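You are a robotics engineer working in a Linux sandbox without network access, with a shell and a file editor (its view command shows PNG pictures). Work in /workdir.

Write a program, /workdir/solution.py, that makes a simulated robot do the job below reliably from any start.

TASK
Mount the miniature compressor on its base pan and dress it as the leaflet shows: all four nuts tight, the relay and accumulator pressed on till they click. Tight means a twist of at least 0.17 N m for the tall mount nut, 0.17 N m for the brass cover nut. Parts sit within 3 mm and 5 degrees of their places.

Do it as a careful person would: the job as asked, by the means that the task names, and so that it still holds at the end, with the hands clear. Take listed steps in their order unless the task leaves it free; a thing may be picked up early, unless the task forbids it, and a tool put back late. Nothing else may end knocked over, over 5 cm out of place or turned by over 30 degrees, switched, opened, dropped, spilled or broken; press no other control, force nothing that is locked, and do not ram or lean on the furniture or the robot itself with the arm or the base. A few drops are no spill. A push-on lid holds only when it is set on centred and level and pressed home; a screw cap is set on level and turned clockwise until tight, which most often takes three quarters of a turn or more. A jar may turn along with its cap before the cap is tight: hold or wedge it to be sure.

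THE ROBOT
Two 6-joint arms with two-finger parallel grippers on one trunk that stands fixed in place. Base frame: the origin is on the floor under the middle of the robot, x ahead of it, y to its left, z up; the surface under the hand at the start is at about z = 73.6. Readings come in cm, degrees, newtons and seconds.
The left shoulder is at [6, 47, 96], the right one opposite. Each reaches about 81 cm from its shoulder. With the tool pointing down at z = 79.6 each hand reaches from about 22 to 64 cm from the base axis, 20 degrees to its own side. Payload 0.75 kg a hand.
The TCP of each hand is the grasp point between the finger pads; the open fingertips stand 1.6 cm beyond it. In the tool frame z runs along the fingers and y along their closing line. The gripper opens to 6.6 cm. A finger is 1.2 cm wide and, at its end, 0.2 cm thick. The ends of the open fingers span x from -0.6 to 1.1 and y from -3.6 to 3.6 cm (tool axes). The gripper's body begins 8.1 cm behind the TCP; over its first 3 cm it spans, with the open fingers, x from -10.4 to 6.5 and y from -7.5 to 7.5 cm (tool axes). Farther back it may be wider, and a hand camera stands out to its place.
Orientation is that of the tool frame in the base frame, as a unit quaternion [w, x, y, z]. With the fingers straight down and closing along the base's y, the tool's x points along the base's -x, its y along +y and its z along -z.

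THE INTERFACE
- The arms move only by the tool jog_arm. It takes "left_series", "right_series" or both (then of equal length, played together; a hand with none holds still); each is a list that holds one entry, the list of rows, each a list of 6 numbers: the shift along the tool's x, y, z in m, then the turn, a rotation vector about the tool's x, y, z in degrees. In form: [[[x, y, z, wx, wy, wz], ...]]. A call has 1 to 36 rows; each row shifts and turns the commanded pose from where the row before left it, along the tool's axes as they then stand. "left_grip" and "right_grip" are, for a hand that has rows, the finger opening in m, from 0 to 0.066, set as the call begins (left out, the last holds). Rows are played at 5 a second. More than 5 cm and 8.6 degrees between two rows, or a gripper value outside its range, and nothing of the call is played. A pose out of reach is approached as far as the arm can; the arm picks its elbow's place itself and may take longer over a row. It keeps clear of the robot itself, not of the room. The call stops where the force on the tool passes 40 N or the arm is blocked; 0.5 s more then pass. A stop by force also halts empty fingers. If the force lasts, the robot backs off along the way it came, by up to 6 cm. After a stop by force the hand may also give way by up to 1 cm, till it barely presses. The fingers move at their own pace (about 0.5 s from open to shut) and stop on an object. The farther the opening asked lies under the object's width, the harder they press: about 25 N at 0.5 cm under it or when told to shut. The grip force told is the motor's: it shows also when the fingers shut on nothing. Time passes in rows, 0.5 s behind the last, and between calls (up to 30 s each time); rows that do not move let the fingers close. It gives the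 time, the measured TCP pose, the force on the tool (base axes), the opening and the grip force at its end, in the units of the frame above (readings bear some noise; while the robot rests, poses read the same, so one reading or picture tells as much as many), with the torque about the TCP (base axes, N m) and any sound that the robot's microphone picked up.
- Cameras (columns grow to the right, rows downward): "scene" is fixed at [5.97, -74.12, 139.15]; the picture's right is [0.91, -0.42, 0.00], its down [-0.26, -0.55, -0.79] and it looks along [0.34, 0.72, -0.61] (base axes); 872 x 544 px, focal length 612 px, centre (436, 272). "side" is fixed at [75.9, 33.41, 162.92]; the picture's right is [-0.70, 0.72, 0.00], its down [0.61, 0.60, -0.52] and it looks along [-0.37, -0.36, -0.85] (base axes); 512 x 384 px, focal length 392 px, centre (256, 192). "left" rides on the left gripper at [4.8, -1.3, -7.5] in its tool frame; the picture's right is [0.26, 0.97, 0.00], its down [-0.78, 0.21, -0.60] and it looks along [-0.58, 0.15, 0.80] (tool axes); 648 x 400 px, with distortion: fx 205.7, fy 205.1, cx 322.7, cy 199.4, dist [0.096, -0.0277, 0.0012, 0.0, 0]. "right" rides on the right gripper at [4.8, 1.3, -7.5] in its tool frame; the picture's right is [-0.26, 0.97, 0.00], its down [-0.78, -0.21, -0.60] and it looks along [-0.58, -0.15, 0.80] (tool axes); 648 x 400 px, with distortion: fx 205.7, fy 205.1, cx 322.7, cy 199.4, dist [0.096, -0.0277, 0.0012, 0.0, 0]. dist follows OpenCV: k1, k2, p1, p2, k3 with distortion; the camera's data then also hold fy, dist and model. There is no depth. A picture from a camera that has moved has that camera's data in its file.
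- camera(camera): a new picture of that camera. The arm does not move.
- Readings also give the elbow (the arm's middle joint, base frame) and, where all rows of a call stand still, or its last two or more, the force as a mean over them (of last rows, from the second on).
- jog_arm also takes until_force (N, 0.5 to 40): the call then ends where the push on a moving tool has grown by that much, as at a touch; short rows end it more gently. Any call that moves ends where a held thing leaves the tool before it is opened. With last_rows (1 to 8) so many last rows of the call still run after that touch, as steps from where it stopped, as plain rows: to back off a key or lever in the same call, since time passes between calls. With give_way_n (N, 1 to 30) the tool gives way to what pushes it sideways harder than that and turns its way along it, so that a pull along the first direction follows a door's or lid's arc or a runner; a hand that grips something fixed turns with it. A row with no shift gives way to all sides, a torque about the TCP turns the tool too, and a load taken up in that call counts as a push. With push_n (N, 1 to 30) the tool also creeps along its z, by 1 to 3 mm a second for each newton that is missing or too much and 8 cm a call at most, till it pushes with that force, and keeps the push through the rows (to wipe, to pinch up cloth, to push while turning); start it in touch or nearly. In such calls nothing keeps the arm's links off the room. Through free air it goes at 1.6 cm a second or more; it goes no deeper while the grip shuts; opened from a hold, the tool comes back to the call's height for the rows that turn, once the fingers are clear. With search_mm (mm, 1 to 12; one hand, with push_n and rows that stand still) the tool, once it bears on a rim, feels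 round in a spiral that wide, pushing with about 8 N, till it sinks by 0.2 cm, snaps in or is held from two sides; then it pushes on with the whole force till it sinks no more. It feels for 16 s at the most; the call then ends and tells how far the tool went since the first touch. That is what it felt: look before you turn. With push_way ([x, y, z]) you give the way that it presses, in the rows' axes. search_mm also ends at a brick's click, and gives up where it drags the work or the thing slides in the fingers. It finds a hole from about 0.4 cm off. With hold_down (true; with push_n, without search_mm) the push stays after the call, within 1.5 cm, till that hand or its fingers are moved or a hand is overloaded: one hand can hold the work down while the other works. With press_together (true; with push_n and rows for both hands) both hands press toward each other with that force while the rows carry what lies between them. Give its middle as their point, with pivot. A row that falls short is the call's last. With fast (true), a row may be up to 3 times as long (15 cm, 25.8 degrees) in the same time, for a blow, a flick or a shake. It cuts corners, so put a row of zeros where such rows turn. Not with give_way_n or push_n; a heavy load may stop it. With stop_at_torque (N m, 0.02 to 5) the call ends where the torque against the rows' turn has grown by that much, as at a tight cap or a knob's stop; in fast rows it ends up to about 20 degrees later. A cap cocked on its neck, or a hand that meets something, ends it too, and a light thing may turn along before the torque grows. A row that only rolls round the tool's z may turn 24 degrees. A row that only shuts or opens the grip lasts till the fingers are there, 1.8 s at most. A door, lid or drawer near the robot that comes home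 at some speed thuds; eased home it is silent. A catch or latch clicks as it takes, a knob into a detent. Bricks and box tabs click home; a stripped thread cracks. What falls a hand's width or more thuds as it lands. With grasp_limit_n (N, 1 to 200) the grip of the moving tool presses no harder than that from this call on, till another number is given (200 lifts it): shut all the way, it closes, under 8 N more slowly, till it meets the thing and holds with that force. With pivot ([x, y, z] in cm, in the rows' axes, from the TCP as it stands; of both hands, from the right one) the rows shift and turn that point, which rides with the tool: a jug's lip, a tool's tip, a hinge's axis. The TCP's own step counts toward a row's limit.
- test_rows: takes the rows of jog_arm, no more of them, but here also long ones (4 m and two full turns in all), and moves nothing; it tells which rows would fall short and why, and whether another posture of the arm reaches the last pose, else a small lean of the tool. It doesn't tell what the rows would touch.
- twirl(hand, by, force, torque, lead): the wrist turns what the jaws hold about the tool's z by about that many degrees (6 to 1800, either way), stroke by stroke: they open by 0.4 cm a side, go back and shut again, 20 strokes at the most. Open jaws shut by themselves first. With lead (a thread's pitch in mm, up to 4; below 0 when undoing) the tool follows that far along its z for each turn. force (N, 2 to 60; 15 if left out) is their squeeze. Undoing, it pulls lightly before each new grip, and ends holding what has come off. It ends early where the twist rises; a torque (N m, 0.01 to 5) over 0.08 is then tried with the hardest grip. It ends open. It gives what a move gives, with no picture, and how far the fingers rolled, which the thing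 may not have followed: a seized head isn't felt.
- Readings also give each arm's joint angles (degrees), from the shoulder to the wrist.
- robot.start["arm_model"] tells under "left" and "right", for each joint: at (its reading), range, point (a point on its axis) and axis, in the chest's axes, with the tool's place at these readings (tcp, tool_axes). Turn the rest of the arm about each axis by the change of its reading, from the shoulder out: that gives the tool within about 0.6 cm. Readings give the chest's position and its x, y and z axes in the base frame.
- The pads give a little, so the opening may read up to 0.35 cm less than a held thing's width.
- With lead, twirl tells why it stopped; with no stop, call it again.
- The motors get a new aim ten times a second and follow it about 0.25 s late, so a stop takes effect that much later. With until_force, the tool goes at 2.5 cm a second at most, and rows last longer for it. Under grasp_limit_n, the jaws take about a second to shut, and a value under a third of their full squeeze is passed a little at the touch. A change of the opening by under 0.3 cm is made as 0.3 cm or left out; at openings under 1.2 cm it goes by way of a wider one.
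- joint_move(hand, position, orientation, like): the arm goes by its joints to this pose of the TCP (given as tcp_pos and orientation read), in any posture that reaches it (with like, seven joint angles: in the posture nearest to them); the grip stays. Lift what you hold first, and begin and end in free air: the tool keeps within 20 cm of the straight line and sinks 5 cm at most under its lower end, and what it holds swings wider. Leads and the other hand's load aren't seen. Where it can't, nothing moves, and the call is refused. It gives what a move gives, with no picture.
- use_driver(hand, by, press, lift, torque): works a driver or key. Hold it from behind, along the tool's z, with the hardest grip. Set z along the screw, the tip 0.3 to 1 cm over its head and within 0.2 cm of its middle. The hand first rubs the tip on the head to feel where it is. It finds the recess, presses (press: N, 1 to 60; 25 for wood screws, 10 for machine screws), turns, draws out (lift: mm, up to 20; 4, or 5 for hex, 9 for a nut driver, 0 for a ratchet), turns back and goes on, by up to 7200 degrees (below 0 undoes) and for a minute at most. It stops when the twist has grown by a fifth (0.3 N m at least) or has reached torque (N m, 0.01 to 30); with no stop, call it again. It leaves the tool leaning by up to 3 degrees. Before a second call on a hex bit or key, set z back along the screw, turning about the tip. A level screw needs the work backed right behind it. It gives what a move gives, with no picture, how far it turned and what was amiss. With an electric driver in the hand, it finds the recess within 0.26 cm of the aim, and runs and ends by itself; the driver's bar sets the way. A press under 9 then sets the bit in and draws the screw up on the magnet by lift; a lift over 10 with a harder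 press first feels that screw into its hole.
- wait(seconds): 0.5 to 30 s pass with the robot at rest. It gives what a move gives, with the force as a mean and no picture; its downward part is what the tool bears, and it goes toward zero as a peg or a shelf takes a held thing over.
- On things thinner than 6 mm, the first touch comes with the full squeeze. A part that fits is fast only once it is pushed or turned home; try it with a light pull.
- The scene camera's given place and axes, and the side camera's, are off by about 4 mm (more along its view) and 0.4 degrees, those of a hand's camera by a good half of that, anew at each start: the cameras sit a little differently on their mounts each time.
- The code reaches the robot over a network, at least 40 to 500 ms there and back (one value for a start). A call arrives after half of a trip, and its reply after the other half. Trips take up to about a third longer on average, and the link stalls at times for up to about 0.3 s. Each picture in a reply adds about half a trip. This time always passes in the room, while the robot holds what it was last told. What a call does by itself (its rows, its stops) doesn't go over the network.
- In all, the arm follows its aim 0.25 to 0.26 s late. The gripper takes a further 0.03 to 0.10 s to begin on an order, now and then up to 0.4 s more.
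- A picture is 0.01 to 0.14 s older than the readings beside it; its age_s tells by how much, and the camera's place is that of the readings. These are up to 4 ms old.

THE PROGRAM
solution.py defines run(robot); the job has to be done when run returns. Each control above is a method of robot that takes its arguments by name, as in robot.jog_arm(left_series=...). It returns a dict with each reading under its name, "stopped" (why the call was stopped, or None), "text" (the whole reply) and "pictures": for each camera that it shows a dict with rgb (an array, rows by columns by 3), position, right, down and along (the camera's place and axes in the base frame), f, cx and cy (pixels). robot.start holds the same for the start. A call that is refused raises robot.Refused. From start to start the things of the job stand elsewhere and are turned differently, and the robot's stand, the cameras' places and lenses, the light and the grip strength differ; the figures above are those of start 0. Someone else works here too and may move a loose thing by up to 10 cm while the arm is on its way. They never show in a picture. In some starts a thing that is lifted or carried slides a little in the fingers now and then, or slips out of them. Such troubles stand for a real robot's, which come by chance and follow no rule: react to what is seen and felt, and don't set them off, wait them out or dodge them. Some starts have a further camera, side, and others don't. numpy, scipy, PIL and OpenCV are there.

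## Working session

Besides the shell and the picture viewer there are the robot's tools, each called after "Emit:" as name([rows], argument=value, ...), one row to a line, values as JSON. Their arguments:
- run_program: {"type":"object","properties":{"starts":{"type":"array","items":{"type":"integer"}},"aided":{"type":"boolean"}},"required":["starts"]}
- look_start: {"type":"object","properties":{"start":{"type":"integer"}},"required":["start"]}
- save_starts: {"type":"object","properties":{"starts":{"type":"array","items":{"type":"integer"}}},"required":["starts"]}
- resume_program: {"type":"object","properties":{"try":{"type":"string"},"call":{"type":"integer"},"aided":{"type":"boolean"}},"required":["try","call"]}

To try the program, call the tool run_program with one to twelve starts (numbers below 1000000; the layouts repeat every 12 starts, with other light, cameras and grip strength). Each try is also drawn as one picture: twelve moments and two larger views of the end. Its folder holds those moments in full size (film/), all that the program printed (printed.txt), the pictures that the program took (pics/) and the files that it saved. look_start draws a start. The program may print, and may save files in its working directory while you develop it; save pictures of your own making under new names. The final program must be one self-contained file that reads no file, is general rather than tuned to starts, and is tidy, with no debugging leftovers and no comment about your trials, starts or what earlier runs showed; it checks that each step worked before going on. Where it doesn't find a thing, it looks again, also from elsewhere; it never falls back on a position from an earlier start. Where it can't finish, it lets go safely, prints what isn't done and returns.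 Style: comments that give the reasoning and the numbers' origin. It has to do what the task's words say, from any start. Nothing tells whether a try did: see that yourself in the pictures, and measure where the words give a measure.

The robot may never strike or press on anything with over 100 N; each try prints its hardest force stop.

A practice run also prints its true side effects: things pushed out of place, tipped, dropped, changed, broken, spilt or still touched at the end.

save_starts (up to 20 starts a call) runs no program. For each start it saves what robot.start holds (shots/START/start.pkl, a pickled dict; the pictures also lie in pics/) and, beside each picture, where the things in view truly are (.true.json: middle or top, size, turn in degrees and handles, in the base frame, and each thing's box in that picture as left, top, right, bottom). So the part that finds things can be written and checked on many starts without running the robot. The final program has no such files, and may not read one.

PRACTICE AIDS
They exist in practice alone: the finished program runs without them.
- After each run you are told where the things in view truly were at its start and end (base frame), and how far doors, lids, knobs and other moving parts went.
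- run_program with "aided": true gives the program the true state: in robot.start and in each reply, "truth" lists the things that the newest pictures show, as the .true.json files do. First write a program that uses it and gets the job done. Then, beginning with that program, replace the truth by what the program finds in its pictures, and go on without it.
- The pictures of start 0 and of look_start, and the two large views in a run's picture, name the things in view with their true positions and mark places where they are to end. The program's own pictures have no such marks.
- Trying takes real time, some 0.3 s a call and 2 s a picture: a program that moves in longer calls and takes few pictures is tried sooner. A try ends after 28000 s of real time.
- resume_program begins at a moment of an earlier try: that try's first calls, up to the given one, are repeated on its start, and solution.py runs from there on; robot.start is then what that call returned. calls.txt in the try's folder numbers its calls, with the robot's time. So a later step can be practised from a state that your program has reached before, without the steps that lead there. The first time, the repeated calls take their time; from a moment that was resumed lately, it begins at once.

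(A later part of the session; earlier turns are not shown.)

```bash
cd /workdir && cat src/80_assembly.py
```

```text
# ---------------------------------------------------------------------------------------------
# The leaflet's steps.
# ---------------------------------------------------------------------------------------------

class Step:
    """One part's way into its seat, which is given in the frame of the pan or of the compressor.
    entry is the height above the seat at which part and seat first meet, catch that at which the
    part waits to be screwed or pressed home. aside keeps it off the centre stud on its way down."""

    def __init__(self, kind, on_pan, seat, entry, catch=0.0, most_lean=35, aside=(0, 0, 0)):
        self.kind, self.on_pan, self.seat = kind, on_pan, pose(None, seat)
        self.entry, self.catch, self.most_lean, self.aside = entry, catch, most_lean, np.array(aside)


STUDS = STUD_CIRCLE + FEET
STEPS = [*[Step(MOUNT, True, stud + 2.1 * UP, 4.5) for stud in STUDS],
         Step(COMPRESSOR, True, STUD_CIRCLE + 3.1 * UP, 2.6, most_lean=56),
         *[Step(BUSH, True, stud + 4.1 * UP, 2.4) for stud in STUDS],
         *[Step(TALL_NUT, True, stud + 6.2 * UP, 0.8, 0.55, most_lean=2) for stud in STUDS],
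         Step(ACCUMULATOR, False, (*SOCKET, 6.4), 1.05, 0.15, most_lean=56),
         Step(PROTECTOR, False, (*POCKET, 8.8), 0.65, most_lean=25, aside=(0, -0.6, 0)),
         Step(RELAY, False, (*POST, 8.85), 0.7, 0.46, most_lean=25, aside=(0, 0.6, 0)),
         Step(COVER, False, (0, 0, 9.3), 2.1),
         Step(BRASS_NUT, False, (0, 0, 11.6), 0.8, 0.5, most_lean=2)]
# Where the pan can be gripped (along its front rim and by its studs), and the middle of its weight.
PAN_HANDLES = np.vstack([slab([0.15 - PAN_HALF[0]], range(-9, 6, 2), [PAN_RIM + 0.25]), STUDS + 3.0 * UP])
PAN_MIDDLE = np.array([0, 2.2, 0])
HOVER = 2.2          # the height above the entry from which a seat is last looked at
ROLL_END = 160.0     # the wrist's roll is used this far either way
TIGHT = 0.28         # N m: the task's 0.17, with a margin for the wrist's friction of up to 0.05
# Where the fingertips press on a part that clicks home: their height on it, and their opening.
PRESS_POINTS = {RELAY: (1.05, 0.8), ACCUMULATOR: (2.9, 1.2)}
NUTS = (TALL_NUT, BRASS_NUT)


class Job(Hands):
    def __init__(self, robot):
        super().__init__(robot)
        self.sighted = None    # the arm that has last seen a seat from near, and the seat's owner
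        self.placed = {}       # for each step, the part that is in its seat and the arm that put it there
        self.clicks = 0        # the clicks heard before the present part

    # The pan's place. A nut can be turned only with the tool upright, which an arm manages to
    # about 59 cm from its shoulder, and so the pan has to be drawn nearer.

    def reach_to_spare(self, T):
        """For the pan at T, how much farther the better placed arm could reach over its studs."""
        nuts = apply(T, [*(STUDS + 6.2 * UP), STUD_CIRCLE + 14.7 * UP])
        wrists = nuts + (WRIST_TO_TCP + 2 + HOVER + 1) * UP
        return max(60.0 - np.linalg.norm(wrists - arm.chain.shoulder, axis=1).max() for arm in self.arms)

    def in_the_way(self, workplace):
        return [part for part in self.room.loose()
                if self.room.leeway(apply(part.T, part.shape.skin), workplace).min() < (-0.5 if part.kind is COMPRESSOR else 0)]

    def drawn(self, handle, way):
        """The pan's pose once a handle is drawn along a way. Its middle swings in behind the handle
        like a trailer; 8 cm is the radius at which a plate of its size rubs."""
        T = self.room.pan.T
        lever = T[:3, :3] @ ((handle - PAN_MIDDLE) * [1, 1, 0])
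        before = math.radians(wrap(heading(way) - heading(lever)))
        after = 2 * math.atan(math.tan(before / 2) * math.exp(-norm(way) * norm(lever) / (8 ** 2 + norm(lever) ** 2)))
        return shifted(T, way) @ pose(rot_z(math.degrees(before - after)), handle) @ pose(None, -handle)

    def pan_grip(self, arm, handle, way, cleared=()):
        """(cost, tool pose) of the best grip by which to draw a handle along a way."""
        pan = self.room.pan

        def extra_cost(arm, tool):
            if handle[2] < 3.0 and abs(tool[:3, 1] @ pan.T[:3, 0]) < 0.99:
                return math.inf
            # Across the fingers' closing line only friction holds.
            return 3 * (1 - (tool[:3, 1] @ unit(way)) ** 2) + strain(arm, shifted(tool, way))

        stance = Stance(HANDLE, pan.T @ pose(None, handle), Space(self.room, cleared), [arm], slack=1.8, extra_cost=extra_cost)
        return stance.best_tool(arm, HANDLE.holds[stance.costs.argmin()])

    def plan_draw(self):
        """(arm, handle, way) of the draw into reach that takes the least drawing, turning and clearing."""
        room, plans = self.room, []
        holder = apply(room.board.T, ring(1.3, 0, 8, HOLDER))
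        for place in apply(room.board.T, slab(np.arange(-8, 4.1), np.arange(-6, 24.1), [0])):
            way = place - room.pan.at
            if self.reach_to_spare(shifted(room.pan.T, way)) < -1:
                continue
            for handle, arm in itertools.product(PAN_HANDLES, self.arms):
                # The waist is too soft to shove the pan sideways, so an arm draws toward its shoulder.
                aslant = angle(way[:2], (arm.chain.shoulder - apply(room.pan.T, handle) - way / 2)[:2])
                T = self.drawn(handle, way)
                # The pan's skids may overhang the board's front edge by a few cm.
                if aslant < 35 and self.reach_to_spare(T) > 1 and apply(inverse(room.board.T), T[:3, 3])[0] > -9:
                    plans.append((0.6 * norm(way) + 0.3 * abs(rotvec(inverse(room.pan.T) @ T)[2]) + (aslant / 15) ** 2,
                                  T, arm, handle, way))
        best = math.inf, None
        for cost, T, *draw in sorted(plans, key=lambda plan: plan[0]):
            if cost < best[0] and room.leeway(holder, T).min() > -2.2:
                cleared = self.in_the_way(T)
                cost += 2 * sum(part.kind.span for part in cleared)
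                if cost < best[0] - 1:
                    best = min(best, (cost + self.pan_grip(*draw, cleared)[0], draw), key=lambda plan: plan[0])
        if best[0] == math.inf:
            raise Trouble("the pan cannot be drawn into reach")
        return best[1]

    def clear_way(self):
        for _ in range(12):
            parts = self.in_the_way(self.room.workplace)
            if not parts:
                return
            part = self.locate(parts[0].kind, parts[0])
            if part in self.in_the_way(self.room.workplace):
                self.put_aside(part)
        raise Trouble("the pan's way could not be cleared")

    def draw_pan(self, arm, handle, way):
        pan = self.room.pan
        self.sight(arm, pan)
        tool = self.pan_grip(arm, handle, way)[1]
        if tool is None:
            raise Trouble("there is no room to grip the pan")
        tool = shifted(tool, -0.25 * UP)
        arm.set_opening(2.4)
        self.travel(arm, backed_off(tool, 5))
        self.close_in(arm, tool, 5)
        arm.set_opening(0.0, grasp_limit_n=200)
        # It slides at about 17 N, for which the soft joints need some 4 cm of lead. The lead is
        # kept in the joints' own terms, from how far they still trail. The aim's height gives way
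        # to the vertical force, so that the pan is neither lifted nor pressed down.
        lead, rise, count = np.zeros(6), 0.0, math.ceil(norm(way) / 1.5)
        for number in range(1, count + 5):
            goal = arm.joints_for(shifted(tool, min(1, number / count) * way + rise * UP), strict=False)
            start, end = arm.command, arm.holding(goal) + lead
            arm.play([start + share * (end - start) for share in np.linspace(0.2, 1, 5)])
            log("   drawn", arm.miss(tool), arm.force, arm.opening)
            if arm.stopped or arm.opening < 0.1 or arm.miss(tool) @ unit(way) > norm(way) - 0.3:
                break
            lead += 0.6 * (goal - arm.q)
            rise += 0.04 * (arm.force[2] + 2)
        self.room.move(pan, self.drawn(handle, arm.miss(tool) * [1, 1, 0]))
        arm.rest()
        arm.regain_command()
        arm.set_opening(2.4)
        arm.glide(backed_off(arm.tool, 6), 0.6)
        self.sighted = None

    def bring_pan_near(self):
        for _ in range(4):
            self.room.workplace = self.room.pan.T
            # Once work has begun, the reserve in the reach takes up the pan's small shifts.
            if self.reach_to_spare(self.room.pan.T) > (-1 if self.placed else 0):
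                return
            arm, handle, way = self.plan_draw()
            self.room.workplace = self.drawn(handle, way)
            log("DRAW", arm.hand, handle, way, apply(inverse(self.room.board.T), self.room.workplace[:3, 3]), rotvec(inverse(self.room.board.T) @ self.room.workplace)[2], [part.kind.name for part in self.in_the_way(self.room.workplace)])
            self.clear_way()
            self.draw_pan(arm, handle, way)
            self.take_stock()
            log("PAN", apply(inverse(self.room.board.T), self.room.pan.at), rotvec(inverse(self.room.board.T) @ self.room.pan.T), self.reach_to_spare(self.room.pan.T))
        raise Trouble("the pan could not be drawn into reach")

    # Seating a part

    def sight(self, arm, parent):
        """Look at the pan or the compressor with the arm that is to work on it: what is left of that
        arm's errors is then the same in the looking and in the doing."""
        if self.sighted != (arm, parent):
            on_pan = parent is self.room.pan
            views = self.look_round(apply(parent.T, STUD_CIRCLE + 5 * UP if on_pan else 7 * UP), None, 4, 18, arm)
            fit = self.refit(parent, views, [0.5, 0.5, 0.2, 0.3, 0.3, 3], 1.0)
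            if fit.support < BELIEVED:
                self.take_stock()
                raise Trouble("the pan is not where it was")
            self.room.move(parent, fit.T)
            self.sighted = arm, parent

    def goal(self, step, part, parent):
        def roll_used(arm, tool):
            return abs(MIRROR[arm.hand] * arm.joints_for(tool)[5] + ROLL_END) / 20 if step.most_lean < 5 else 0

        return Stance(part.kind, parent.T @ step.seat, Space(self.room, [part]), self.arms, step.entry + HOVER,
                      step.most_lean, 0.9, roll_used)

    def fetch(self, step, parent):
        """Get a part for this step into a hand that can seat it, by way of the board if it has to
        change hands or be turned over. Returns that arm."""
        part = None
        for _ in range(8):
            part = self.locate(step.kind, part)
            goal = self.goal(step, part, parent)
            leg = self.next_leg(part, [goal])
            if not leg:
                self.make_room(part)
                continue
            start, arm, hold, end = leg
            if end is goal:
                self.sight(arm, parent)
            self.take(arm, part, start, hold)
            if end is goal:
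                return arm
            self.set_down(arm, end)
        raise Trouble("the %s does not get nearer to its place" % step.kind.name)

    def insert(self, arm, step, parent):
        """Lower the held part as far as it goes without force. Returns the tool's pose with the part
        right home, and the part's foot in the tool frame."""
        part, kind = arm.held, step.kind
        tool = self.goal(step, part, parent).best_tool(arm, arm.hold, 4 if kind in NUTS else 12)[1]
        if tool is None:
            raise Trouble("the %s has turned in the fingers" % kind.name)
        self.travel(arm, shifted(tool, parent.T[:3, :3] @ step.aside + (step.entry + HOVER) * UP))
        for _ in range(3):
            fit = self.refit(parent, [self.check_hold(arm)], [0.06, 0.06, 0.02, 0.05, 0.05, 0.3])
            if fit.count > 45 and fit.support < BELIEVED:
                raise Trouble("the seat of the %s is not where it was" % kind.name)
            seat = (fit if fit.count > 45 else parent).T @ step.seat
            if kind is not COMPRESSOR:
                seat[:3, :3] = swing(part.axis, seat[:3, 2] * np.sign(part.axis[2])) @ part.T[:3, :3]
            tool = seat @ inverse(arm.hold)
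            foot = apply(inverse(tool), seat[:3, 3] + kind.foot)
            arm.glide(shifted(tool, (step.entry + 0.55) * UP), 0.5)
            if not arm.settle(shifted(tool, (step.entry + 0.45) * UP), foot, 0.09 if kind.rubber else 0.06, 0.25):
                break
            log("  above", arm.miss(tool, foot), truth(self, part.kind, part.at))
            if kind.rubber:
                # Rubber is held so lightly that it would slide in the fingers unfelt, so this is looked for.
                hold = arm.hold
                arm.lower(tool, foot, step.entry - 0.5)
                self.check_hold(arm)
                if norm(arm.hold[:3, 3] - hold[:3, 3]) < 0.3 and angle(arm.hold[:3, 2], hold[:3, 2]) < 10:
                    arm.lower(tool, foot, 0.3)
            elif arm.lower(tool, foot, step.catch - 0.3) > step.catch + 0.2 and kind not in NUTS:
                log("  stuck", arm.miss(tool, foot), arm.force, truth(self, part.kind, part.at))
                arm.roll(0, 1, push_n=9, search_mm=2.5, push_way=(-arm.tool[2, :3]).tolist())
            miss = arm.miss(tool, foot)
            log("  lowered", miss, arm.force, truth(self, part.kind, part.at))
            self.check_grip(arm)
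            if miss[2] < step.catch + 0.35 and norm(miss[:2]) < 0.45:
                return shifted(tool, miss * [0.5, 0.5, 0]), foot
            arm.rest()
            arm.glide(shifted(arm.tool, (step.entry + 1.0 - miss[2]) * UP), 0.5)
        raise Trouble("the %s does not go into its seat" % kind.name)

    def confirm(self, arm, part, step, parent, proud):
        """See that the part sits where it should, or up to proud cm higher."""
        def sits(fit, within):
            miss = fit.T[:3, 3] - part.at
            miss[2] -= np.clip(miss[2], 0, proud)
            return fit.support > BELIEVED and norm(miss) < within and angle(fit.T[:3, 2], part.axis) < 25 * within

        if not sits(self.refit(part, [arm.look()], [0.2, 0.2, 0.1, 4, 4, 1]), 0.22):
            views = self.look_round(apply(part.T, part.kind.middle), part, 4, 14, arm)
            self.room.move(parent, self.refit(parent, views, [0.3, 0.3, 0.1, 0.2, 0.2, 2], 0.6).T)
            fit = self.refit(part, views, LOOSE)
            if not sits(fit, 0.32):
                part.T, part.parent = fit.T, None
                del self.placed[step]
                raise Trouble("the %s does not sit in its place" % part.kind.name)

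    # Pressing home

    def press_till_click(self, arm, tool, point, pushes, clicks):
        for push in pushes:
            arm.press(tool, point, push)
            log("   press", push, arm.miss(tool, point), arm.force, arm.clicks)
            if arm.stopped or arm.clicks > clicks:
                break
        arm.rest()
        arm.regain_command()

    def press_from_above(self, arm, part, clicks):
        """Press on the part's top with the fingertips. They can push harder than a grip, which
        slips at 25 N, and leave the part free to stand straight."""
        height, opening = PRESS_POINTS[part.kind]
        tip = np.array([PAD[0], 0, FINGERTIP])
        stance = Stance(part.kind, part.T, Space(self.room, [part]), self.arms, slack=opening - 2 * part.kind.radius)
        cost, tool = min((stance.best_tool(arm, pose(rot_y(180 + lean), tip) @ pose(None, -height * UP))
                          for lean in (0, -8, 8)), key=lambda option: option[0])
        if tool is None:
            raise Trouble("the %s cannot be pressed from above" % part.kind.name)
        self.travel(arm, shifted(tool, 3 * UP))
        arm.set_opening(opening)
        arm.glide(shifted(tool, (part.kind.height / 2 - height + 0.5) * UP), 0.5)
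        arm.settle(shifted(tool, (part.kind.height / 2 - height + 0.4) * UP), tip)
        arm.lower(tool, tip)
        self.press_till_click(arm, tool, tip, (15, 20, 24, 28, 31, 34), clicks)
        arm.glide(shifted(tool, 3.5 * UP), 0.5)
        arm.set_opening(3.5)

    # Screwing on

    def roll_to(self, arm, roll, wait=0, **options):
        arm.roll(roll - MIRROR[arm.hand] * arm.command[5], wait, **options)

    def start_thread(self, arm, step, parent):
        """Turn the nut under a light push, then draw the barely closed fingers off it. A nut that
        has taken the thread stays behind; a firm pull would shift the pan."""
        nut = arm.held
        for _ in range(3):
            tool, foot = self.insert(arm, step, parent)
            arm.press(tool, foot, 4)
            self.roll_to(arm, ROLL_END, pace=12, grasp_limit_n=15)
            arm.rest()
            log("  turned", arm.miss(tool, foot), arm.force, arm.moment, truth(self, nut.kind, nut.at))
            start = arm.tool
            arm.roll(0, 2, grasp_limit_n=3)
            arm.glide(shifted(start, 1.6 * UP), 0.3, free=False)
            log("  pulled", arm.miss(start), arm.force, arm.opening, truth(self, nut.kind, nut.at))
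            if arm.stopped or arm.opening < 2 * nut.kind.radius - 0.4:
                arm.held = None
                return
            arm.roll(0, 2, grasp_limit_n=200)
        raise Trouble("the %s does not take the thread" % nut.kind.name)

    def centre_on(self, arm, nut, step):
        """Find the nut between the open fingers. The two pictures are half a turn of the wrist apart,
        which cancels the errors in the camera's place."""
        views = []
        for roll in (ROLL_END - 70, -90):
            self.roll_to(arm, roll)
            views.append(arm.look())
        seat = nut.T = nut.parent.T @ step.seat
        nut.T = shifted(seat, step.catch / 2 * UP)
        fit = self.refit(nut, views, [0.3, 0.3, 0.3, 0.5, 0.5, 1], 0.6)
        shift = (fit.T[:3, 3] - seat[:3, 3]) if fit.support > BELIEVED else None
        nut.T = seat
        log("  centre", shift, truth(self, nut.kind, nut.at))
        if shift is not None:
            self.room.move(self.room.pan, shifted(self.room.pan.T, shift * [1, 1, 0]))
        return shift is not None

    def pull_tight(self, arm):
        """Turn with the full grip, a degree at a time: the wrist winds up by 0.15 N m for each.
        Returns whether the nut is tight."""
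        twists = []
        while MIRROR[arm.hand] * arm.command[5] < 0 and len(twists) < (24 if max(twists, default=0) > 0.1 else 6):
            arm.roll(0.7 if arm.moment[2] > 0.1 else 1.5)
            twists.append(arm.moment[2])
            log("   twist", arm.q[5], arm.moment)
            if twists[-1] > TIGHT:
                return True
        # A weak grip slips before that; many readings need less of a margin than one.
        return np.median(twists[-8:]) > TIGHT - 0.06

    def tighten(self, arm, nut, step):
        """Run the nut down with a light grip, which slips at about 0.1 N m, and pull it tight. That
        takes six turns of 1 mm. Returns whether it is tight."""
        wide, origin = 2 * nut.kind.radius + 0.8, np.zeros(3)

        def aim(rise=0.0):
            R = arm.tool[:3, :3]
            return pose(swing(R[:, 2], -nut.axis) @ R, nut.at + (nut.kind.height / 2 + 0.6 + rise) * UP)

        if norm(arm.miss(aim(), origin)) > 3:
            self.travel(arm, pose(rot_z(heading(nut.at - arm.chain.shoulder)) @ rot_y(180), aim(2.5)[:3, 3]))
        snug = False
        for stroke in range(14):
            arm.set_opening(wide)
            if stroke == 0 or snug:
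                arm.settle(aim(0.6), origin, 0.2, 0.5)
                if not self.centre_on(arm, nut, step):
                    return False
            self.roll_to(arm, -ROLL_END)
            if not arm.settle(aim(), origin, 0.12, 0.25):
                return False
            arm.rest(aim())
            log("  stroke", stroke, arm.miss(aim(), origin), arm.force, truth(self, nut.kind, nut.at))
            arm.roll(0, 5, opening=0.0, grasp_limit_n=200 if snug else 9)
            if abs(arm.opening + 0.1 - 2 * nut.kind.radius) > 0.3:
                snug = True
                continue
            if snug and self.pull_tight(arm):
                return True
            self.roll_to(arm, ROLL_END, 2 if snug else 0, grasp_limit_n=9, stop_at_torque=0.08)
            snug = arm.stopped or stroke > 5
            log("   ran", arm.q[5], arm.moment, arm.opening, arm.stopped, arm.miss(aim(), origin))
        return False

    # The steps

    def place(self, step, parent):
        """Bring the step's part into its seat and leave it there."""
        self.bring_pan_near()
        arm = self.fetch(step, parent)
        part = arm.held
        self.clicks = arm.clicks
        if part.kind in NUTS:
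            self.start_thread(arm, step, parent)
        else:
            tool, foot = self.insert(arm, step, parent)
            if part.kind in PRESS_POINTS:
                self.press_till_click(arm, tool, foot, (10, 14, 18), self.clicks)
            self.let_go(arm, 0.9)
        part.T, part.parent = parent.T @ step.seat, parent
        self.placed[step] = arm, part

    def mount(self, step):
        parent = self.room.pan if step.on_pan else next(part for part in self.room.parts if part.kind is COMPRESSOR)
        if step in self.placed:
            self.sight(self.placed[step][0], parent)
        else:
            self.place(step, parent)
        (arm, part), fast = self.placed[step], True
        if part.kind in NUTS:
            fast = self.tighten(arm, part, step)
            arm.rest()
            arm.set_opening(2 * part.kind.radius + 0.8)
            arm.glide(backed_off(arm.tool, 3.5), 0.6)
        elif part.kind in PRESS_POINTS:
            self.press_from_above(arm, part, self.clicks)
            fast = arm.clicks > self.clicks
        self.confirm(arm, part, step, parent, 0.0 if fast else step.catch)
        if not fast:
            raise Trouble("the %s does not get %s" % (part.kind.name, "tight" if part.kind in NUTS else "to click"))
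        if step.catch or part.kind is COMPRESSOR:
            self.sighted = None    # these may have shifted the pan
        log("MOUNTED", part.kind.name, part.at, truth(self, part.kind, part.at))

    def attempt(self, action, *arguments):
        """Do something; after trouble, empty the hands and begin it again from a fresh look."""
        for tries_left in range(5, -1, -1):
            try:
                for arm in self.arms:
                    self.empty_hand(arm)
                return action(*arguments)
            except (Trouble, self.robot.Refused) as trouble:
                log("TROUBLE", trouble)
                self.sighted = None
                if not tries_left:
                    raise Trouble(trouble) from trouble

    def withdraw(self):
        for arm in self.arms:
            if self.room.pan:
                self.park(arm)


def run(robot):
    job, done = Job(robot), 0
    try:
        job.attempt(job.explore)
        job.attempt(job.bring_pan_near)
        for step in STEPS:
            job.attempt(job.mount, step)
            done += 1
        print("The compressor is mounted and dressed.")
    except Trouble as trouble:
        print("Stopped, as %s. Not mounted: %s." % (trouble, ", ".join(step.kind.name for step in STEPS[done:])))
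    try:
        job.attempt(job.withdraw)
    except Trouble as trouble:
        print("The hands could not be parked, as %s." % trouble)
```

```bash
cd /workdir && cat src/40_views.py src/50_shapes.py src/55_fitting.py
```

```text
# ---------------------------------------------------------------------------------------------
# Pictures from the hand cameras, and the arms' calibration from them.
# ---------------------------------------------------------------------------------------------

class View:
    def __init__(self, arm, picture, told):
        self.arm, self.told, self.opening = arm, told, arm.opening
        self.rgb = np.ascontiguousarray(picture["rgb"], np.uint8)
        self.focal = np.array([picture["f"], picture.get("fy", picture["f"])], float)
        # The given centre counts from the picture's corner, array indices from a pixel's middle.
        self.centre = np.array([picture["cx"], picture["cy"]], float) - 0.5
        self.dist = np.array(picture.get("dist", np.zeros(5)), float)
        self.locate()

    def locate(self):
        """Place the camera by the arm's present calibration."""
        self.q = self.arm.chain.solve(self.told @ inverse(self.arm.mount), strict=False)
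        self.tool = self.arm.tool_at(self.q)
        self.camera = self.arm.camera_at(self.q)
        self.eye = self.camera[:3, 3]

    def project(self, points):
        """Pixels of points; those behind the camera or far outside its field get -1000."""
        c = (np.asarray(points, float) - self.eye) @ self.camera[:3, :3]
        depth = np.maximum(c[..., 2], 1e-3)
        x, y = c[..., 0] / depth, c[..., 1] / depth
        r2 = x * x + y * y
        k1, k2, p1, p2, k3 = self.dist
        radial = 1 + r2 * (k1 + r2 * (k2 + r2 * k3))
        uv = np.stack([x * radial + 2 * p1 * x * y + p2 * (r2 + 2 * x * x),
                       y * radial + 2 * p2 * x * y + p1 * (r2 + 2 * y * y)], axis=-1) * self.focal + self.centre
        return np.where((r2 < 3.2)[..., None], uv, -1000.0)

    def colours(self, uv):
        """The picture's colours at a two-dimensional array of pixels."""
        return cv2.remap(self.rgb, uv.astype(np.float32), None, cv2.INTER_LINEAR,
                         borderMode=cv2.BORDER_REPLICATE).astype(np.float32)

    def slopes(self, pixels):
        """Pixels as x / z and y / z in the camera's frame."""
        K = np.array([[self.focal[0], 0, self.centre[0]], [0, self.focal[1], self.centre[1]], [0, 0, 1]])
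        return cv2.undistortPointsIter(np.asarray(pixels, float).reshape(-1, 1, 2), K, self.dist,
                                       None, None, (3, 30, 1e-8)).reshape(-1, 2)

    def free_mask(self, margin=4):
        """The pixels that the hand's own fingers leave free."""
        mask = np.ones(self.rgb.shape[:2], np.uint8)
        share = np.linspace(0, 1, 25)[:, None, None, None]
        for finger in gripper(self.opening)[:2]:
            corners = apply(self.tool, finger.corners)
            uv = self.project((share * corners[:, None] + (1 - share) * corners).reshape(-1, 3))
            cv2.fillConvexPoly(mask, cv2.convexHull(uv[uv[:, 0] > -999].round().astype(np.int32)), 0)
        return cv2.erode(mask, np.ones((2 * margin + 1,) * 2, np.uint8), borderValue=0)


class Features:
    """The small SIFT features of a view, and their matches with those of other views."""

    def __init__(self, view):
        # The square root brings out the pattern of the dim floor.
        grey = np.sqrt(255.0 * cv2.cvtColor(view.rgb, cv2.COLOR_RGB2GRAY)).astype(np.uint8)
        sift = cv2.SIFT_create(contrastThreshold=0.008, enable_precise_upscale=True)
        keys = [key for key in sift.detect(grey, view.free_mask(6)) if key.size < 10]
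        keys, descriptors = sift.compute(grey, sorted(keys, key=lambda key: -key.response)[:800])
        if len(keys) < 2:
            keys, descriptors = [cv2.KeyPoint(0, 0, 1)] * 2, np.ones((2, 128), np.float32)
        self.view = view
        self.slopes = view.slopes([key.pt for key in keys])
        self.descriptors = np.sqrt(descriptors / descriptors.sum(1, keepdims=True))
        self.alike = {}

    def rays(self, which):
        return unit(np.column_stack([self.slopes[which], np.ones(len(which))])) @ self.view.camera[:3, :3].T

    def matches(self, other, clearness, gate):
        """Rows (ratio, own number, other number) of mutual best matches whose runner-up is
        clearly worse and whose rays pass each other within gate degrees."""
        if other not in self.alike:
            likeness = self.descriptors @ other.descriptors.T
            best = likeness.argmax(1)
            own = np.flatnonzero(likeness.argmax(0)[best] == np.arange(len(best)))
            gaps = np.sqrt(np.maximum(2 + 2 * np.partition(-likeness[own], 1, axis=1)[:, :2], 1e-9))
            self.alike[other] = gaps[:, 0] / gaps[:, 1], own, best[own]
        ratio, own, theirs = self.alike[other]
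        planes = unit(np.cross(other.view.eye - self.view.eye, self.rays(own)))
        keep = (ratio < clearness) & (np.abs((planes * other.rays(theirs)).sum(1)) < math.radians(gate))
        return zip(ratio[keep], own[keep], theirs[keep])


def feature_tracks(features, clearness, gate):
    """For each spot of the room, {view number: feature number}. The clearest matches are joined
    first, and none that would put a spot twice into one view."""
    links = sorted((ratio, i, a, j, b) for i, j in itertools.combinations(range(len(features)), 2)
                   for ratio, a, b in features[i].matches(features[j], clearness, gate))
    track_of = {}
    for _, i, a, j, b in links:
        one, two = track_of.setdefault((i, a), {i: a}), track_of.setdefault((j, b), {j: b})
        if one.keys().isdisjoint(two):
            one.update(two)
            track_of.update(dict.fromkeys(two.items(), one))
    return list({id(track): track for track in track_of.values() if len(track) >= 3}.values())


def camera_derivatives(arms, views):
    """How each camera shifts and turns (radians, own axes) with each error of the arms."""
    size, step = len(ERROR_SPREAD), 1e-3
    derivatives = np.zeros((len(views), 6, size * len(arms)))
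    for n, arm in enumerate(arms):
        errors = arm.errors
        for k in range(size):
            arm.set_errors(errors + step * np.eye(size)[k])
            for i, view in enumerate(views):
                if view.arm is arm:
                    T = arm.camera_at(view.q)
                    derivatives[i, :3, n * size + k] = (T[:3, 3] - view.eye) / step
                    derivatives[i, 3:, n * size + k] = np.radians(rotvec(inverse(view.camera) @ T)) / step
        arm.set_errors(errors)
    return derivatives


def calibrate(arms, features, gate):
    """Bundle adjustment: find the arms' errors with which all views agree on where the spots of
    the room are. The cameras are off by less than gate degrees beforehand. Returns the
    well-fixed spots."""
    views = [f.view for f in features]
    tracks = feature_tracks(features, 0.75 if gate > 2 else 0.9, gate)
    if len(tracks) < 30:
        raise Trouble("too little detail in the pictures to calibrate the arms")
    spot = np.array([n for n, track in enumerate(tracks) for _ in track])
    seen_in = np.array([i for track in tracks for i in track])
    slopes = np.array([features[i].slopes[k] for track in tracks for i, k in track.items()])
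    firsts = np.flatnonzero(np.diff(spot, prepend=-1))
    prior = 1 / np.tile(ERROR_SPREAD, len(arms)) ** 2
    focal, noise = views[0].focal[0], 0.4

    def per_spot(values):
        return np.add.reduceat(values, firsts)

    spots = None
    for round_number in range(14 if gate > 2 else 6):
        for view in views:
            view.locate()
        cameras = np.array([view.camera for view in views])[seen_in]
        R, eyes = cameras[:, :3, :3], cameras[:, :3, 3]
        rays = unit(np.einsum("nij,nj->ni", R, np.column_stack([slopes, np.ones(len(slopes))])))
        if round_number in (0, 3, 6):
            # Intersect the rays; a faint pull to 50 cm keeps nearly parallel ones in front.
            across = np.eye(3) - rays[:, :, None] * rays[:, None, :]
            pull = 2e-5 * gate ** 2 * 0.3 ** round_number
            spots = np.linalg.solve(per_spot(across + pull * np.eye(3)),
                                    per_spot(across @ eyes[..., None] + pull * (eyes + 50 * rays)[..., None]))[..., 0]
            derivatives = camera_derivatives(arms, views)[seen_in]
        c = np.einsum("ni,nij->nj", spots[spot] - eyes, R)
        depth = np.maximum(c[:, 2:], 3)
        misses = (c[:, :2] / depth - slopes) * focal
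        miss = np.linalg.norm(misses, axis=1)
        weight = (c[:, 2] > 3) / noise / np.sqrt(1 + (miss / max(noise, 3 * gate * 0.6 ** round_number)) ** 2)
        J = np.zeros((len(c), 2, 3))
        J[:, 0, 0] = J[:, 1, 1] = 1
        J[:, :, 2] = -c[:, :2] / depth
        J *= (weight * focal / depth[:, 0])[:, None, None]
        by_spot = J @ R.transpose(0, 2, 1)
        by_error = np.concatenate([-by_spot, np.cross(J, c[:, None, :])], axis=2) @ derivatives
        misses = (misses * weight[:, None])[..., None]
        # The spots are eliminated (Schur complement), which leaves a small system in the errors.
        spread = np.linalg.inv(per_spot(by_spot.transpose(0, 2, 1) @ by_spot) + 1e-3 * np.eye(3))
        coupling = per_spot(by_error.transpose(0, 2, 1) @ by_spot)
        spot_slope = per_spot(by_spot.transpose(0, 2, 1) @ misses)
        reduced = coupling @ spread
        A = by_error.reshape(-1, len(prior))
        errors = np.concatenate([arm.errors for arm in arms])
        change = -np.linalg.solve(A.T @ A + np.diag(prior) - np.tensordot(reduced, coupling, ([0, 2], [0, 2])),
                                  A.T @ misses.ravel() + prior * errors - (reduced @ spot_slope).sum(0)[:, 0])
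        spots -= (spread @ (spot_slope + (change @ coupling)[..., None]))[..., 0]
        for arm, own in zip(arms, np.split(errors + change, len(arms))):
            arm.set_errors(own)
    for view in views:
        view.locate()
    fixed = (np.maximum.reduceat(miss, firsts) < 1.2) & (np.trace(spread, axis1=1, axis2=2) < 0.25)
    log("calibration", gate, len(tracks), fixed.sum(), np.median(miss), np.bincount(seen_in[miss < 1]))
    return spots[fixed]


# ---------------------------------------------------------------------------------------------
# The kit's things as edge models. Their sizes were measured in calibrated close-up pictures.
# ---------------------------------------------------------------------------------------------

class Shape:
    """A thing in its own frame: points on its edges, the round flanks whose outline depends on
    the viewer, and the convex solids that it fills."""

    def __init__(self, spacing):
        self.spacing = spacing
        self.points, self.ways, self.flanks = np.zeros((0, 3)), np.zeros((0, 3)), np.zeros((0, 5))
        self.solids, self.skin = [], np.zeros((0, 3))

    def shares(self, length, least=1):
        count = max(least, round(length / self.spacing))
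        return (np.arange(count)[:, None] + 0.5) / count

    def add_edge(self, points, ways):
        self.points = np.vstack([self.points, points])
        self.ways = np.vstack([self.ways, np.broadcast_to(unit(ways), np.shape(points))])
        return self

    def line(self, a, b):
        way = np.subtract(b, a)
        return self.add_edge(a + way * self.shares(norm(way)), way)

    def frame(self, xs, ys, z):
        for x in xs:
            self.line((x, ys[0], z), (x, ys[1], z))
        for y in ys:
            self.line((xs[0], y, z), (xs[1], y, z))
        return self

    def circle(self, radius, z, centre=(0, 0)):
        points = ring(radius, z, len(self.shares(2 * math.pi * radius, 10)), centre)
        return self.add_edge(points, np.cross(UP, points - [*centre, z]))

    def turned(self, profile, centre=(0, 0), rims=(0, -1)):
        """A convex body of revolution from (radius, z) pairs; rims are those that show as edges."""
        for i in rims:
            self.circle(*profile[i], centre)
        for (r0, z0), (r1, z1) in zip(profile, profile[1:]):
            self.flanks = np.vstack([self.flanks] + [[*centre, z0 + t * (z1 - z0), r0 + t * (r1 - r0),
                                                      (r1 - r0) / (z1 - z0)] for t in self.shares(z1 - z0)[:, 0]])
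            for t in np.linspace(0, 1, 2 + int((z1 - z0) / 1.2)):
                radius = r0 + t * (r1 - r0)
                self.skin = np.vstack([self.skin, ring(radius, z0 + t * (z1 - z0), 4 + int(8 * radius), centre)])
        self.solids.append(Solid(np.vstack([ring(r, z, 16, centre) for r, z in profile])))
        return self

    def block(self, xs, ys, zs, turn=0.0):
        """A box that hides and obstructs, without edges of its own."""
        R = rot_z(turn).T
        self.solids.append(Solid(slab(xs, ys, zs) @ R))
        top = slab(*[np.linspace(a, b, 2 + int((b - a) / 0.9)) for a, b in (xs, ys)], zs[1:])
        self.skin = np.vstack([self.skin, top @ R])
        return self

    def edges(self, eye):
        """Points on the edges and outlines as seen from eye, and the edges' directions there."""
        x, y, z, radius, slope = self.flanks.T
        cosine = (radius + slope * (eye[2] - z)) / np.maximum(np.hypot(eye[0] - x, eye[1] - y), 1e-6)
        shown = np.abs(cosine) < 1
        points, ways = [self.points], [self.ways]
        for side in (-1, 1):
            a = np.arctan2(eye[1] - y, eye[0] - x) + side * np.arccos(np.clip(cosine, -1, 1))
            points.append(np.column_stack([x + radius * np.cos(a), y + radius * np.sin(a), z])[shown])
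            ways.append(unit(np.column_stack([slope * np.cos(a), slope * np.sin(a), np.ones(len(a))]))[shown])
        return np.vstack(points), np.vstack(ways)


class Kind:
    """A kind of loose part. All are round; the frame is at the middle, with z toward the top.
    holds are the part's poses in the tool frame for the ways to grip it: across its girth at
    grip_height, with the tool leaning by steps of 10 degrees, or by its two ends."""

    def __init__(self, name, radius, height, grip_height, shape, rubber=False):
        self.name, self.radius, self.height, self.shape = name, radius, height, shape
        self.rubber = rubber
        self.middle, self.foot = np.zeros(3), -height / 2 * UP
        self.span = max(radius, 0.4 * height)    # its radius on the board, however it rests
        self.standoff = 4.0                      # how far the fingers back off to be clear of it
        self.weight = 0.0                        # N, as far as it shows in the force readings
        # The rubber parts are the same either way up.
        self.flips, most_lean = ((0, 180), 90) if rubber else ((0,), 180)
        self.holds = [pose(rot_y(180 + lean), PAD) @ pose(None, -grip_height * UP) for lean in range(-most_lean, most_lean, 10)]
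        if height < 3:
            self.holds += [pose(rot_x(90), PAD), pose(rot_x(-90), PAD)]
        self.spins = [pose(rot_z(spin) @ rot_x(flip)) for spin in range(0, 360, 15) for flip in self.flips]

    def width(self, hold):
        return self.height if abs(hold[1, 2]) > 0.7 else 2 * self.radius


MOUNT = Kind("rubber mount", 1.5, 1.8, 0.2, Shape(0.3).turned([(1.49, -0.9), (1.49, 0.9)])
             .circle(0.44, -0.9).circle(0.44, 0.9), rubber=True)
BUSH = Kind("red bush", 1.15, 1.6, 0.25, Shape(0.25).turned([(1.13, -0.78), (1.13, 0.78)])
            .circle(0.43, -0.78).circle(0.43, 0.78), rubber=True)
TALL_NUT = Kind("tall nut", 1.25, 2.6, 0.8, Shape(0.25).turned([(0.8, -1.3), (0.8, -0.2)])
                .turned([(1.21, -0.2), (1.21, 1.28)]).circle(0.31, -1.3).circle(0.31, 1.3))
BRASS_NUT = Kind("brass nut", 1.2, 1.6, 0.35, Shape(0.25).turned([(0.7, -0.8), (0.7, -0.38)])
                 .turned([(1.18, -0.38), (1.18, 0.78)]).circle(0.26, -0.8).circle(0.26, 0.8))
PROTECTOR = Kind("protector", 0.85, 2.0, 0.45, Shape(0.2).turned([(0.78, -1.0), (0.78, -0.62)], rims=[0])
                 .turned([(0.85, -0.62), (0.85, 0.9), (0.78, 1.0)]))
RELAY = Kind("relay", 1.05, 2.1, 0.3, Shape(0.25).turned([(1.05, -1.05), (1.05, 0.93), (0.95, 1.05)], rims=[0, 1, 2])
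             .circle(0.55, -1.05))
COVER = Kind("cover", 2.9, 3.0, 0.3, Shape(0.45).turned([(2.9, -1.5), (2.9, 1.3), (2.7, 1.5)], rims=[0, 1])
             .circle(0.33, 1.5))
# The accumulator's lower end is the one with the collar and the thicker tube.
ACCUMULATOR = Kind("accumulator", 1.6, 8.2, 0.5, Shape(0.15).turned([(0.42, -4.1), (0.42, -3.1)], rims=[0])
                   .turned([(0.72, -3.1), (0.72, -2.85)], rims=[0])
                   .turned([(0.62, -2.85), (1.57, -2.1), (1.57, 2.15), (0.45, 3.0)], rims=[])
                   .turned([(0.35, 3.0), (0.35, 4.1)]))

# The board's frame is at the middle of its top, x away from the robot. The pan's is at the
# middle of its underside, the compressor's under its axis, both with x as the leaflet has them.
BOARD_HALF, BOARD_THICKNESS = np.array([14.5, 36.0]), 0.9
HOLDER = np.array([-10.55, -18.5])
BOARD = Shape(1.5).frame((-14.5, 14.5), (-36, 36), 0).frame((-14.5, 14.5), (-36, 36), -BOARD_THICKNESS)
BOARD.turned([(1.3, 0), (1.3, 1.4)], HOLDER).solids.append(Solid(slab((-14.5, 14.5), (-36, 36), (-BOARD_THICKNESS, -0.25))))
BOARD.skin = np.vstack([BOARD.skin, Shape(0.5).frame((-14.5, 14.5), (-36, 36), 0).points])

PAN_HALF, PAN_FLOOR, PAN_RIM = np.array([9.5, 12.0]), 1.2, 1.8
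STUD_CIRCLE = np.array([-1.0, -1.5, 0.0])
FEET = ring(7.2, 0, 3)
STUD_TOP = 5.7


def pan_shape():
    shape = Shape(0.8).frame((-9.5, 9.5), (-12, 12), PAN_RIM).frame((-9.2, 9.2), (-11.7, 11.7), PAN_RIM)
    shape.solids.append(Solid(slab((-9.5, 9.5), (-12, 12), (0, PAN_FLOOR))))
    for turn, (x, y) in zip((0, 90, 180, 270), [PAN_HALF, PAN_HALF[::-1]] * 2):
        shape.block((x - 0.3, x), (-y, y), (PAN_FLOOR, PAN_RIM), turn)
    shape.block((-9, 9), (8.9, 11.5), (PAN_FLOOR, 5.0))    # the coil
    shape.spacing = 0.3
    for stud in (STUD_CIRCLE + FEET)[:, :2]:
        shape.turned([(0.38, PAN_FLOOR), (0.38, 4.75)], stud, rims=[])
        shape.turned([(0.3, 4.75), (0.3, STUD_TOP)], stud, rims=[1])
    return shape


BODY_RADIUS, BODY_TOP, FOOT_THICKNESS, CENTRE_STUD_TOP = 2.9, 7.8, 0.2, 11.6
POST, POCKET, SOCKET = (0, 1.5), (0, -1.5), (-5.1, 0)
POST_TOP, POCKET_TOP, SOCKET_TOP = 8.5, 8.4, 3.3


def compressor_shape():
    shape = Shape(0.5).turned([(2.8, 0.3), (2.87, BODY_TOP)], rims=[1])
    for turn, foot in zip((0, 120, 240), FEET[:, :2]):
        shape.turned([(1.4, 0), (1.4, FOOT_THICKNESS)], foot, rims=[1]).circle(0.47, FOOT_THICKNESS, foot)
        shape.block((2.5, 6.4), (-1.2, 1.2), (0, FOOT_THICKNESS + 0.1), turn)
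    shape.block((2.8, 4.2), (-0.5, 0.5), (4.5, 7.6), -45)    # the red-capped tube
    shape.spacing = 0.25
    shape.turned([(0.27, BODY_TOP), (0.27, CENTRE_STUD_TOP)], rims=[1])
    shape.turned([(0.5, BODY_TOP), (0.5, POST_TOP)], POST, rims=[1])
    shape.turned([(1.13, BODY_TOP), (1.13, POCKET_TOP)], POCKET, rims=[1]).circle(0.86, POCKET_TOP, POCKET)
    return shape.turned([(0.8, 2.0), (0.8, SOCKET_TOP)], SOCKET, rims=[1]).circle(0.45, SOCKET_TOP, SOCKET)


PAN = pan_shape()
# What of the compressor looks the same from all sides.
CORE = Shape(0.5).turned([(2.8, 0.3), (2.87, BODY_TOP)], rims=[1]).turned([(0.27, BODY_TOP), (0.27, CENTRE_STUD_TOP)], rims=[1])
# Unlike the others, it matters how the compressor is turned about its axis in the hand.
COMPRESSOR = Kind("compressor", BODY_RADIUS, CENTRE_STUD_TOP, 5.5, compressor_shape())
COMPRESSOR.holds = [hold @ spin for hold in COMPRESSOR.holds if hold[2, 2] < -0.4 for spin in COMPRESSOR.spins]
COMPRESSOR.spins, COMPRESSOR.middle, COMPRESSOR.foot = [np.eye(4)], 5 * UP, np.zeros(3)
COMPRESSOR.span, COMPRESSOR.standoff, COMPRESSOR.weight = 6.5, 9.0, 6.0
# A nut that is to be screwed on is held on the tool's axis.
for nut in (TALL_NUT, BRASS_NUT):
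    min(nut.holds, key=lambda hold: hold[2, 2])[0, 3] = 0.0
# A stud or a piece of the rim, by which the pan is drawn along.
HANDLE = Kind("base pan", 0.3, 3.0, 0.0, None)


class Thing:
    def __init__(self, shape, T, kind=None):
        self.shape, self.T, self.kind = shape, T, kind
        self.parent = None    # what it is mounted on

    @property
    def at(self):
        return self.T[:3, 3]

    @property
    def axis(self):
        return self.T[:3, 2]


# ---------------------------------------------------------------------------------------------
# Fitting edge models to pictures.
# ---------------------------------------------------------------------------------------------

# How far off a fit may begin: for a thing that lies flat on the board, and for any other.
SLIDING, LOOSE = [0.5, 0.5, 0.03, 0.05, 0.05, 2], [0.4, 0.4, 0.25, 8, 8, 12]


def hidden(points, eye, solids, margin):
    """Which points lie behind one of the solids, grown by margin, as seen from eye."""
    faces, firsts = stacked(solids)
    outside = points @ faces[:, :3].T + (faces[:, 3] - margin)
    rate = faces[:, :3] @ eye + (faces[:, 3] - margin) - outside
    crossing = -outside / np.where(rate == 0, 1e-9, rate)
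    enter = np.maximum.reduceat(np.where(rate < 0, crossing, 0), firsts, axis=1)
    leave = np.minimum.reduceat(np.where(rate >= 0, crossing, 1), firsts, axis=1)
    return (np.maximum(enter, 0) < np.minimum(leave, 1)).any(1)


class Sight:
    """A view of one place in the room, with the solids that may stand in the way."""

    def __init__(self, view, centre, radius, others):
        self.view = view
        self.screens = [finger.at(view.tool) for finger in gripper(view.opening)[:2]]
        for other in others:
            start, end = apply(inverse(other.T), [centre, view.eye])
            way = end - start
            for solid in other.shape.solids:
                share = min(1.0, max(0.0, (solid.middle - start) @ way / (way @ way)))
                if norm(start + share * way - solid.middle) < solid.radius + radius * (1 - share):
                    self.screens.append(solid.at(other.T))

    def shows(self, points):
        uv = self.view.project(points)
        shown = ((uv > 4) & (uv < np.array(self.view.rgb.shape[1::-1]) - 5)).all(1)
        shown[shown] = ~hidden(points[shown], self.view.eye, self.screens, 0.06)
        return shown


class Outline:
    """The edges of a shape at pose T that show in a sight."""

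    def __init__(self, sight, shape, T):
        self.view = sight.view
        eye = apply(inverse(T), self.view.eye)
        points, ways = shape.edges(eye)
        shown = sight.shows(apply(T, points))
        shown[shown] = ~hidden(points[shown], eye, shape.solids, -0.01)
        self.own_points, self.own_ways, self.count = points[shown], ways[shown], int(shown.sum())
        self.move(T)

    def move(self, T):
        self.points = apply(T, self.own_points)
        rays = self.points - self.view.eye
        self.normals = unit(np.cross(self.own_ways @ T[:3, :3].T, rays))
        projected = self.view.project(self.points[:, None] + 0.01 * np.eye(4, 3))
        self.uv = projected[:, 3]
        self.uv_slopes = (projected[:, :3] - projected[:, 3:]) / 0.01
        # A pixel's size at each point, and that much of a step across the edge, in the picture.
        self.pixel = np.linalg.norm(rays, axis=1) / self.view.focal[0]
        self.across = np.einsum("ni,nij->nj", self.normals * self.pixel[:, None], self.uv_slopes)

    def contrast(self, shifts, tolerance):
        """For each shift of the shape, how much more edge runs along its outline than across it."""
        across = (self.across * np.maximum(0.8, tolerance / self.pixel)[:, None])[:, None].astype(np.float32)
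        along = across[..., ::-1] * np.float32([1, -1])
        uv = (self.uv[:, None] + shifts @ self.uv_slopes).astype(np.float32)
        step, slant = (cv2.transform((self.view.colours(uv + way) - self.view.colours(uv - way)) ** 2, np.ones((1, 3)))
                       for way in (across, along))
        return self.weights @ (step / (step + 6 * slant + 12 * np.sqrt(step) + 100) - 0.2)

    @property
    def weights(self):
        """Points that fall on the same pixels share their say."""
        return 1 / np.exp(-spatial.distance.cdist(self.uv, self.uv, "sqeuclidean") / 4).sum(1)

    def nearest_edges(self, reach):
        """For each point, how far along its normal the likeliest edge of the picture lies (cm),
        and how clear it is and true in direction (0 to 1)."""
        near = np.clip(reach / self.pixel, 1.2, 12)[:, None]
        offsets = np.arange(-int(3 * near.max()) - 4, int(3 * near.max()) + 5) / 2
        uv = self.uv[:, None] + offsets[:, None] * self.across[:, None]
        along = self.across[:, None, ::-1] * [0.9, -0.9]
        one, two = self.view.colours(uv - along), self.view.colours(uv + along)
        slope = np.linalg.norm(ndimage.gaussian_filter1d(one + two, 1.3, axis=1, order=1, mode="nearest"), axis=2)
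        slant = np.linalg.norm(cv2.blur(one - two, (3, 1)), axis=2)[:, 1:-1] / 1.8
        before, here, after = slope[:, :-2], slope[:, 1:-1], slope[:, 2:]
        clearness = ((here >= before) & (here > after)) * here ** 2 / (here ** 2 + 6 * slant ** 2 + 3 * here + 12)
        best = np.arange(self.count), (clearness * np.exp(-0.5 * (offsets[1:-1] / near) ** 2)).argmax(1)
        peak = (after - before)[best] / np.maximum(2 * (2 * here - before - after)[best], 1e-6)
        return (offsets[best[1] + 1] + np.clip(peak, -1, 1) / 2) * self.pixel, clearness[best]


class Fit:
    """A shape's pose in some sights. support is the share of its shown edges that the pictures
    have, gain how many edge points that is above what a wrong pose collects."""

    def __init__(self, shape, T, sights):
        self.shape, self.T, self.sights = shape, T, sights
        self.support, self.gain, self.count = 0.0, -math.inf, 0

    def outlines(self):
        outlines = [Outline(sight, self.shape, self.T) for sight in self.sights]
        return [outline for outline in outlines if outline.count >= 5]

    def search(self, reach, step, axes=np.eye(3)):
        """Try a grid of shifts, up to reach along each of the axes (columns)."""
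        counts = [round(r / step) for r in reach]
        shifts = np.array(slab(*[range(-n, n + 1) for n in counts])) * step @ axes.T
        gains = sum((outline.contrast(shifts, 0.7 * step) for outline in self.outlines()), np.zeros(len(shifts)))
        best = (gains - 1e-3 * np.linalg.norm(shifts, axis=1)).argmax()
        self.T, self.gain = shifted(self.T, shifts[best]), gains[best]
        return self

    def refine(self, spread, reach=0.25, axes=np.eye(3)):
        """Robust least squares on the distances to the pictures' edges. spread is how far the
        pose may be off beforehand: three shifts along and three turns about the axes."""
        scale = np.kron(np.eye(2), axes) * np.concatenate([spread[:3], np.radians(spread[3:])])
        moved = np.zeros(6)
        for number in range(6):
            if number in (0, 3):
                outlines = self.outlines()
                if not outlines:
                    self.support, self.gain, self.count = 0.0, -math.inf, 0
                    return self
            near = reach * 0.6 ** number
            rows = []
            for outline in outlines:
                outline.move(self.T)
                # The camera's place is known to about 0.3 mm, however many points a view has.
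                noise = np.hypot(0.5 * outline.pixel, 0.015 * math.sqrt(outline.count))
                rows.append(np.column_stack([outline.normals, np.cross(outline.points - self.T[:3, 3], outline.normals),
                                             *outline.nearest_edges(near), outline.pixel, noise]))
            rows = np.vstack(rows)
            J, (gap, clearness, pixel, noise) = rows[:, :6] @ scale, rows[:, 6:].T
            change = np.zeros(6)
            for _ in range(4):
                agreement = clearness / (1 + ((gap - J @ change) / np.maximum(0.7 * near, 0.02 + 0.6 * pixel)) ** 2)
                weighted = J.T * (agreement / noise ** 2)
                change = np.linalg.solve(weighted @ J + np.eye(6), weighted @ gap - moved)
            moved += change
            step = scale @ change
            self.T = pose(rot(np.degrees(step[3:])) @ self.T[:3, :3], self.T[:3, 3] + step[:3])
        weights = np.concatenate([outline.weights for outline in outlines])
        self.support, self.gain, self.count = np.average(agreement, weights=weights), weights @ (agreement - 0.25), len(weights)
        return self
```

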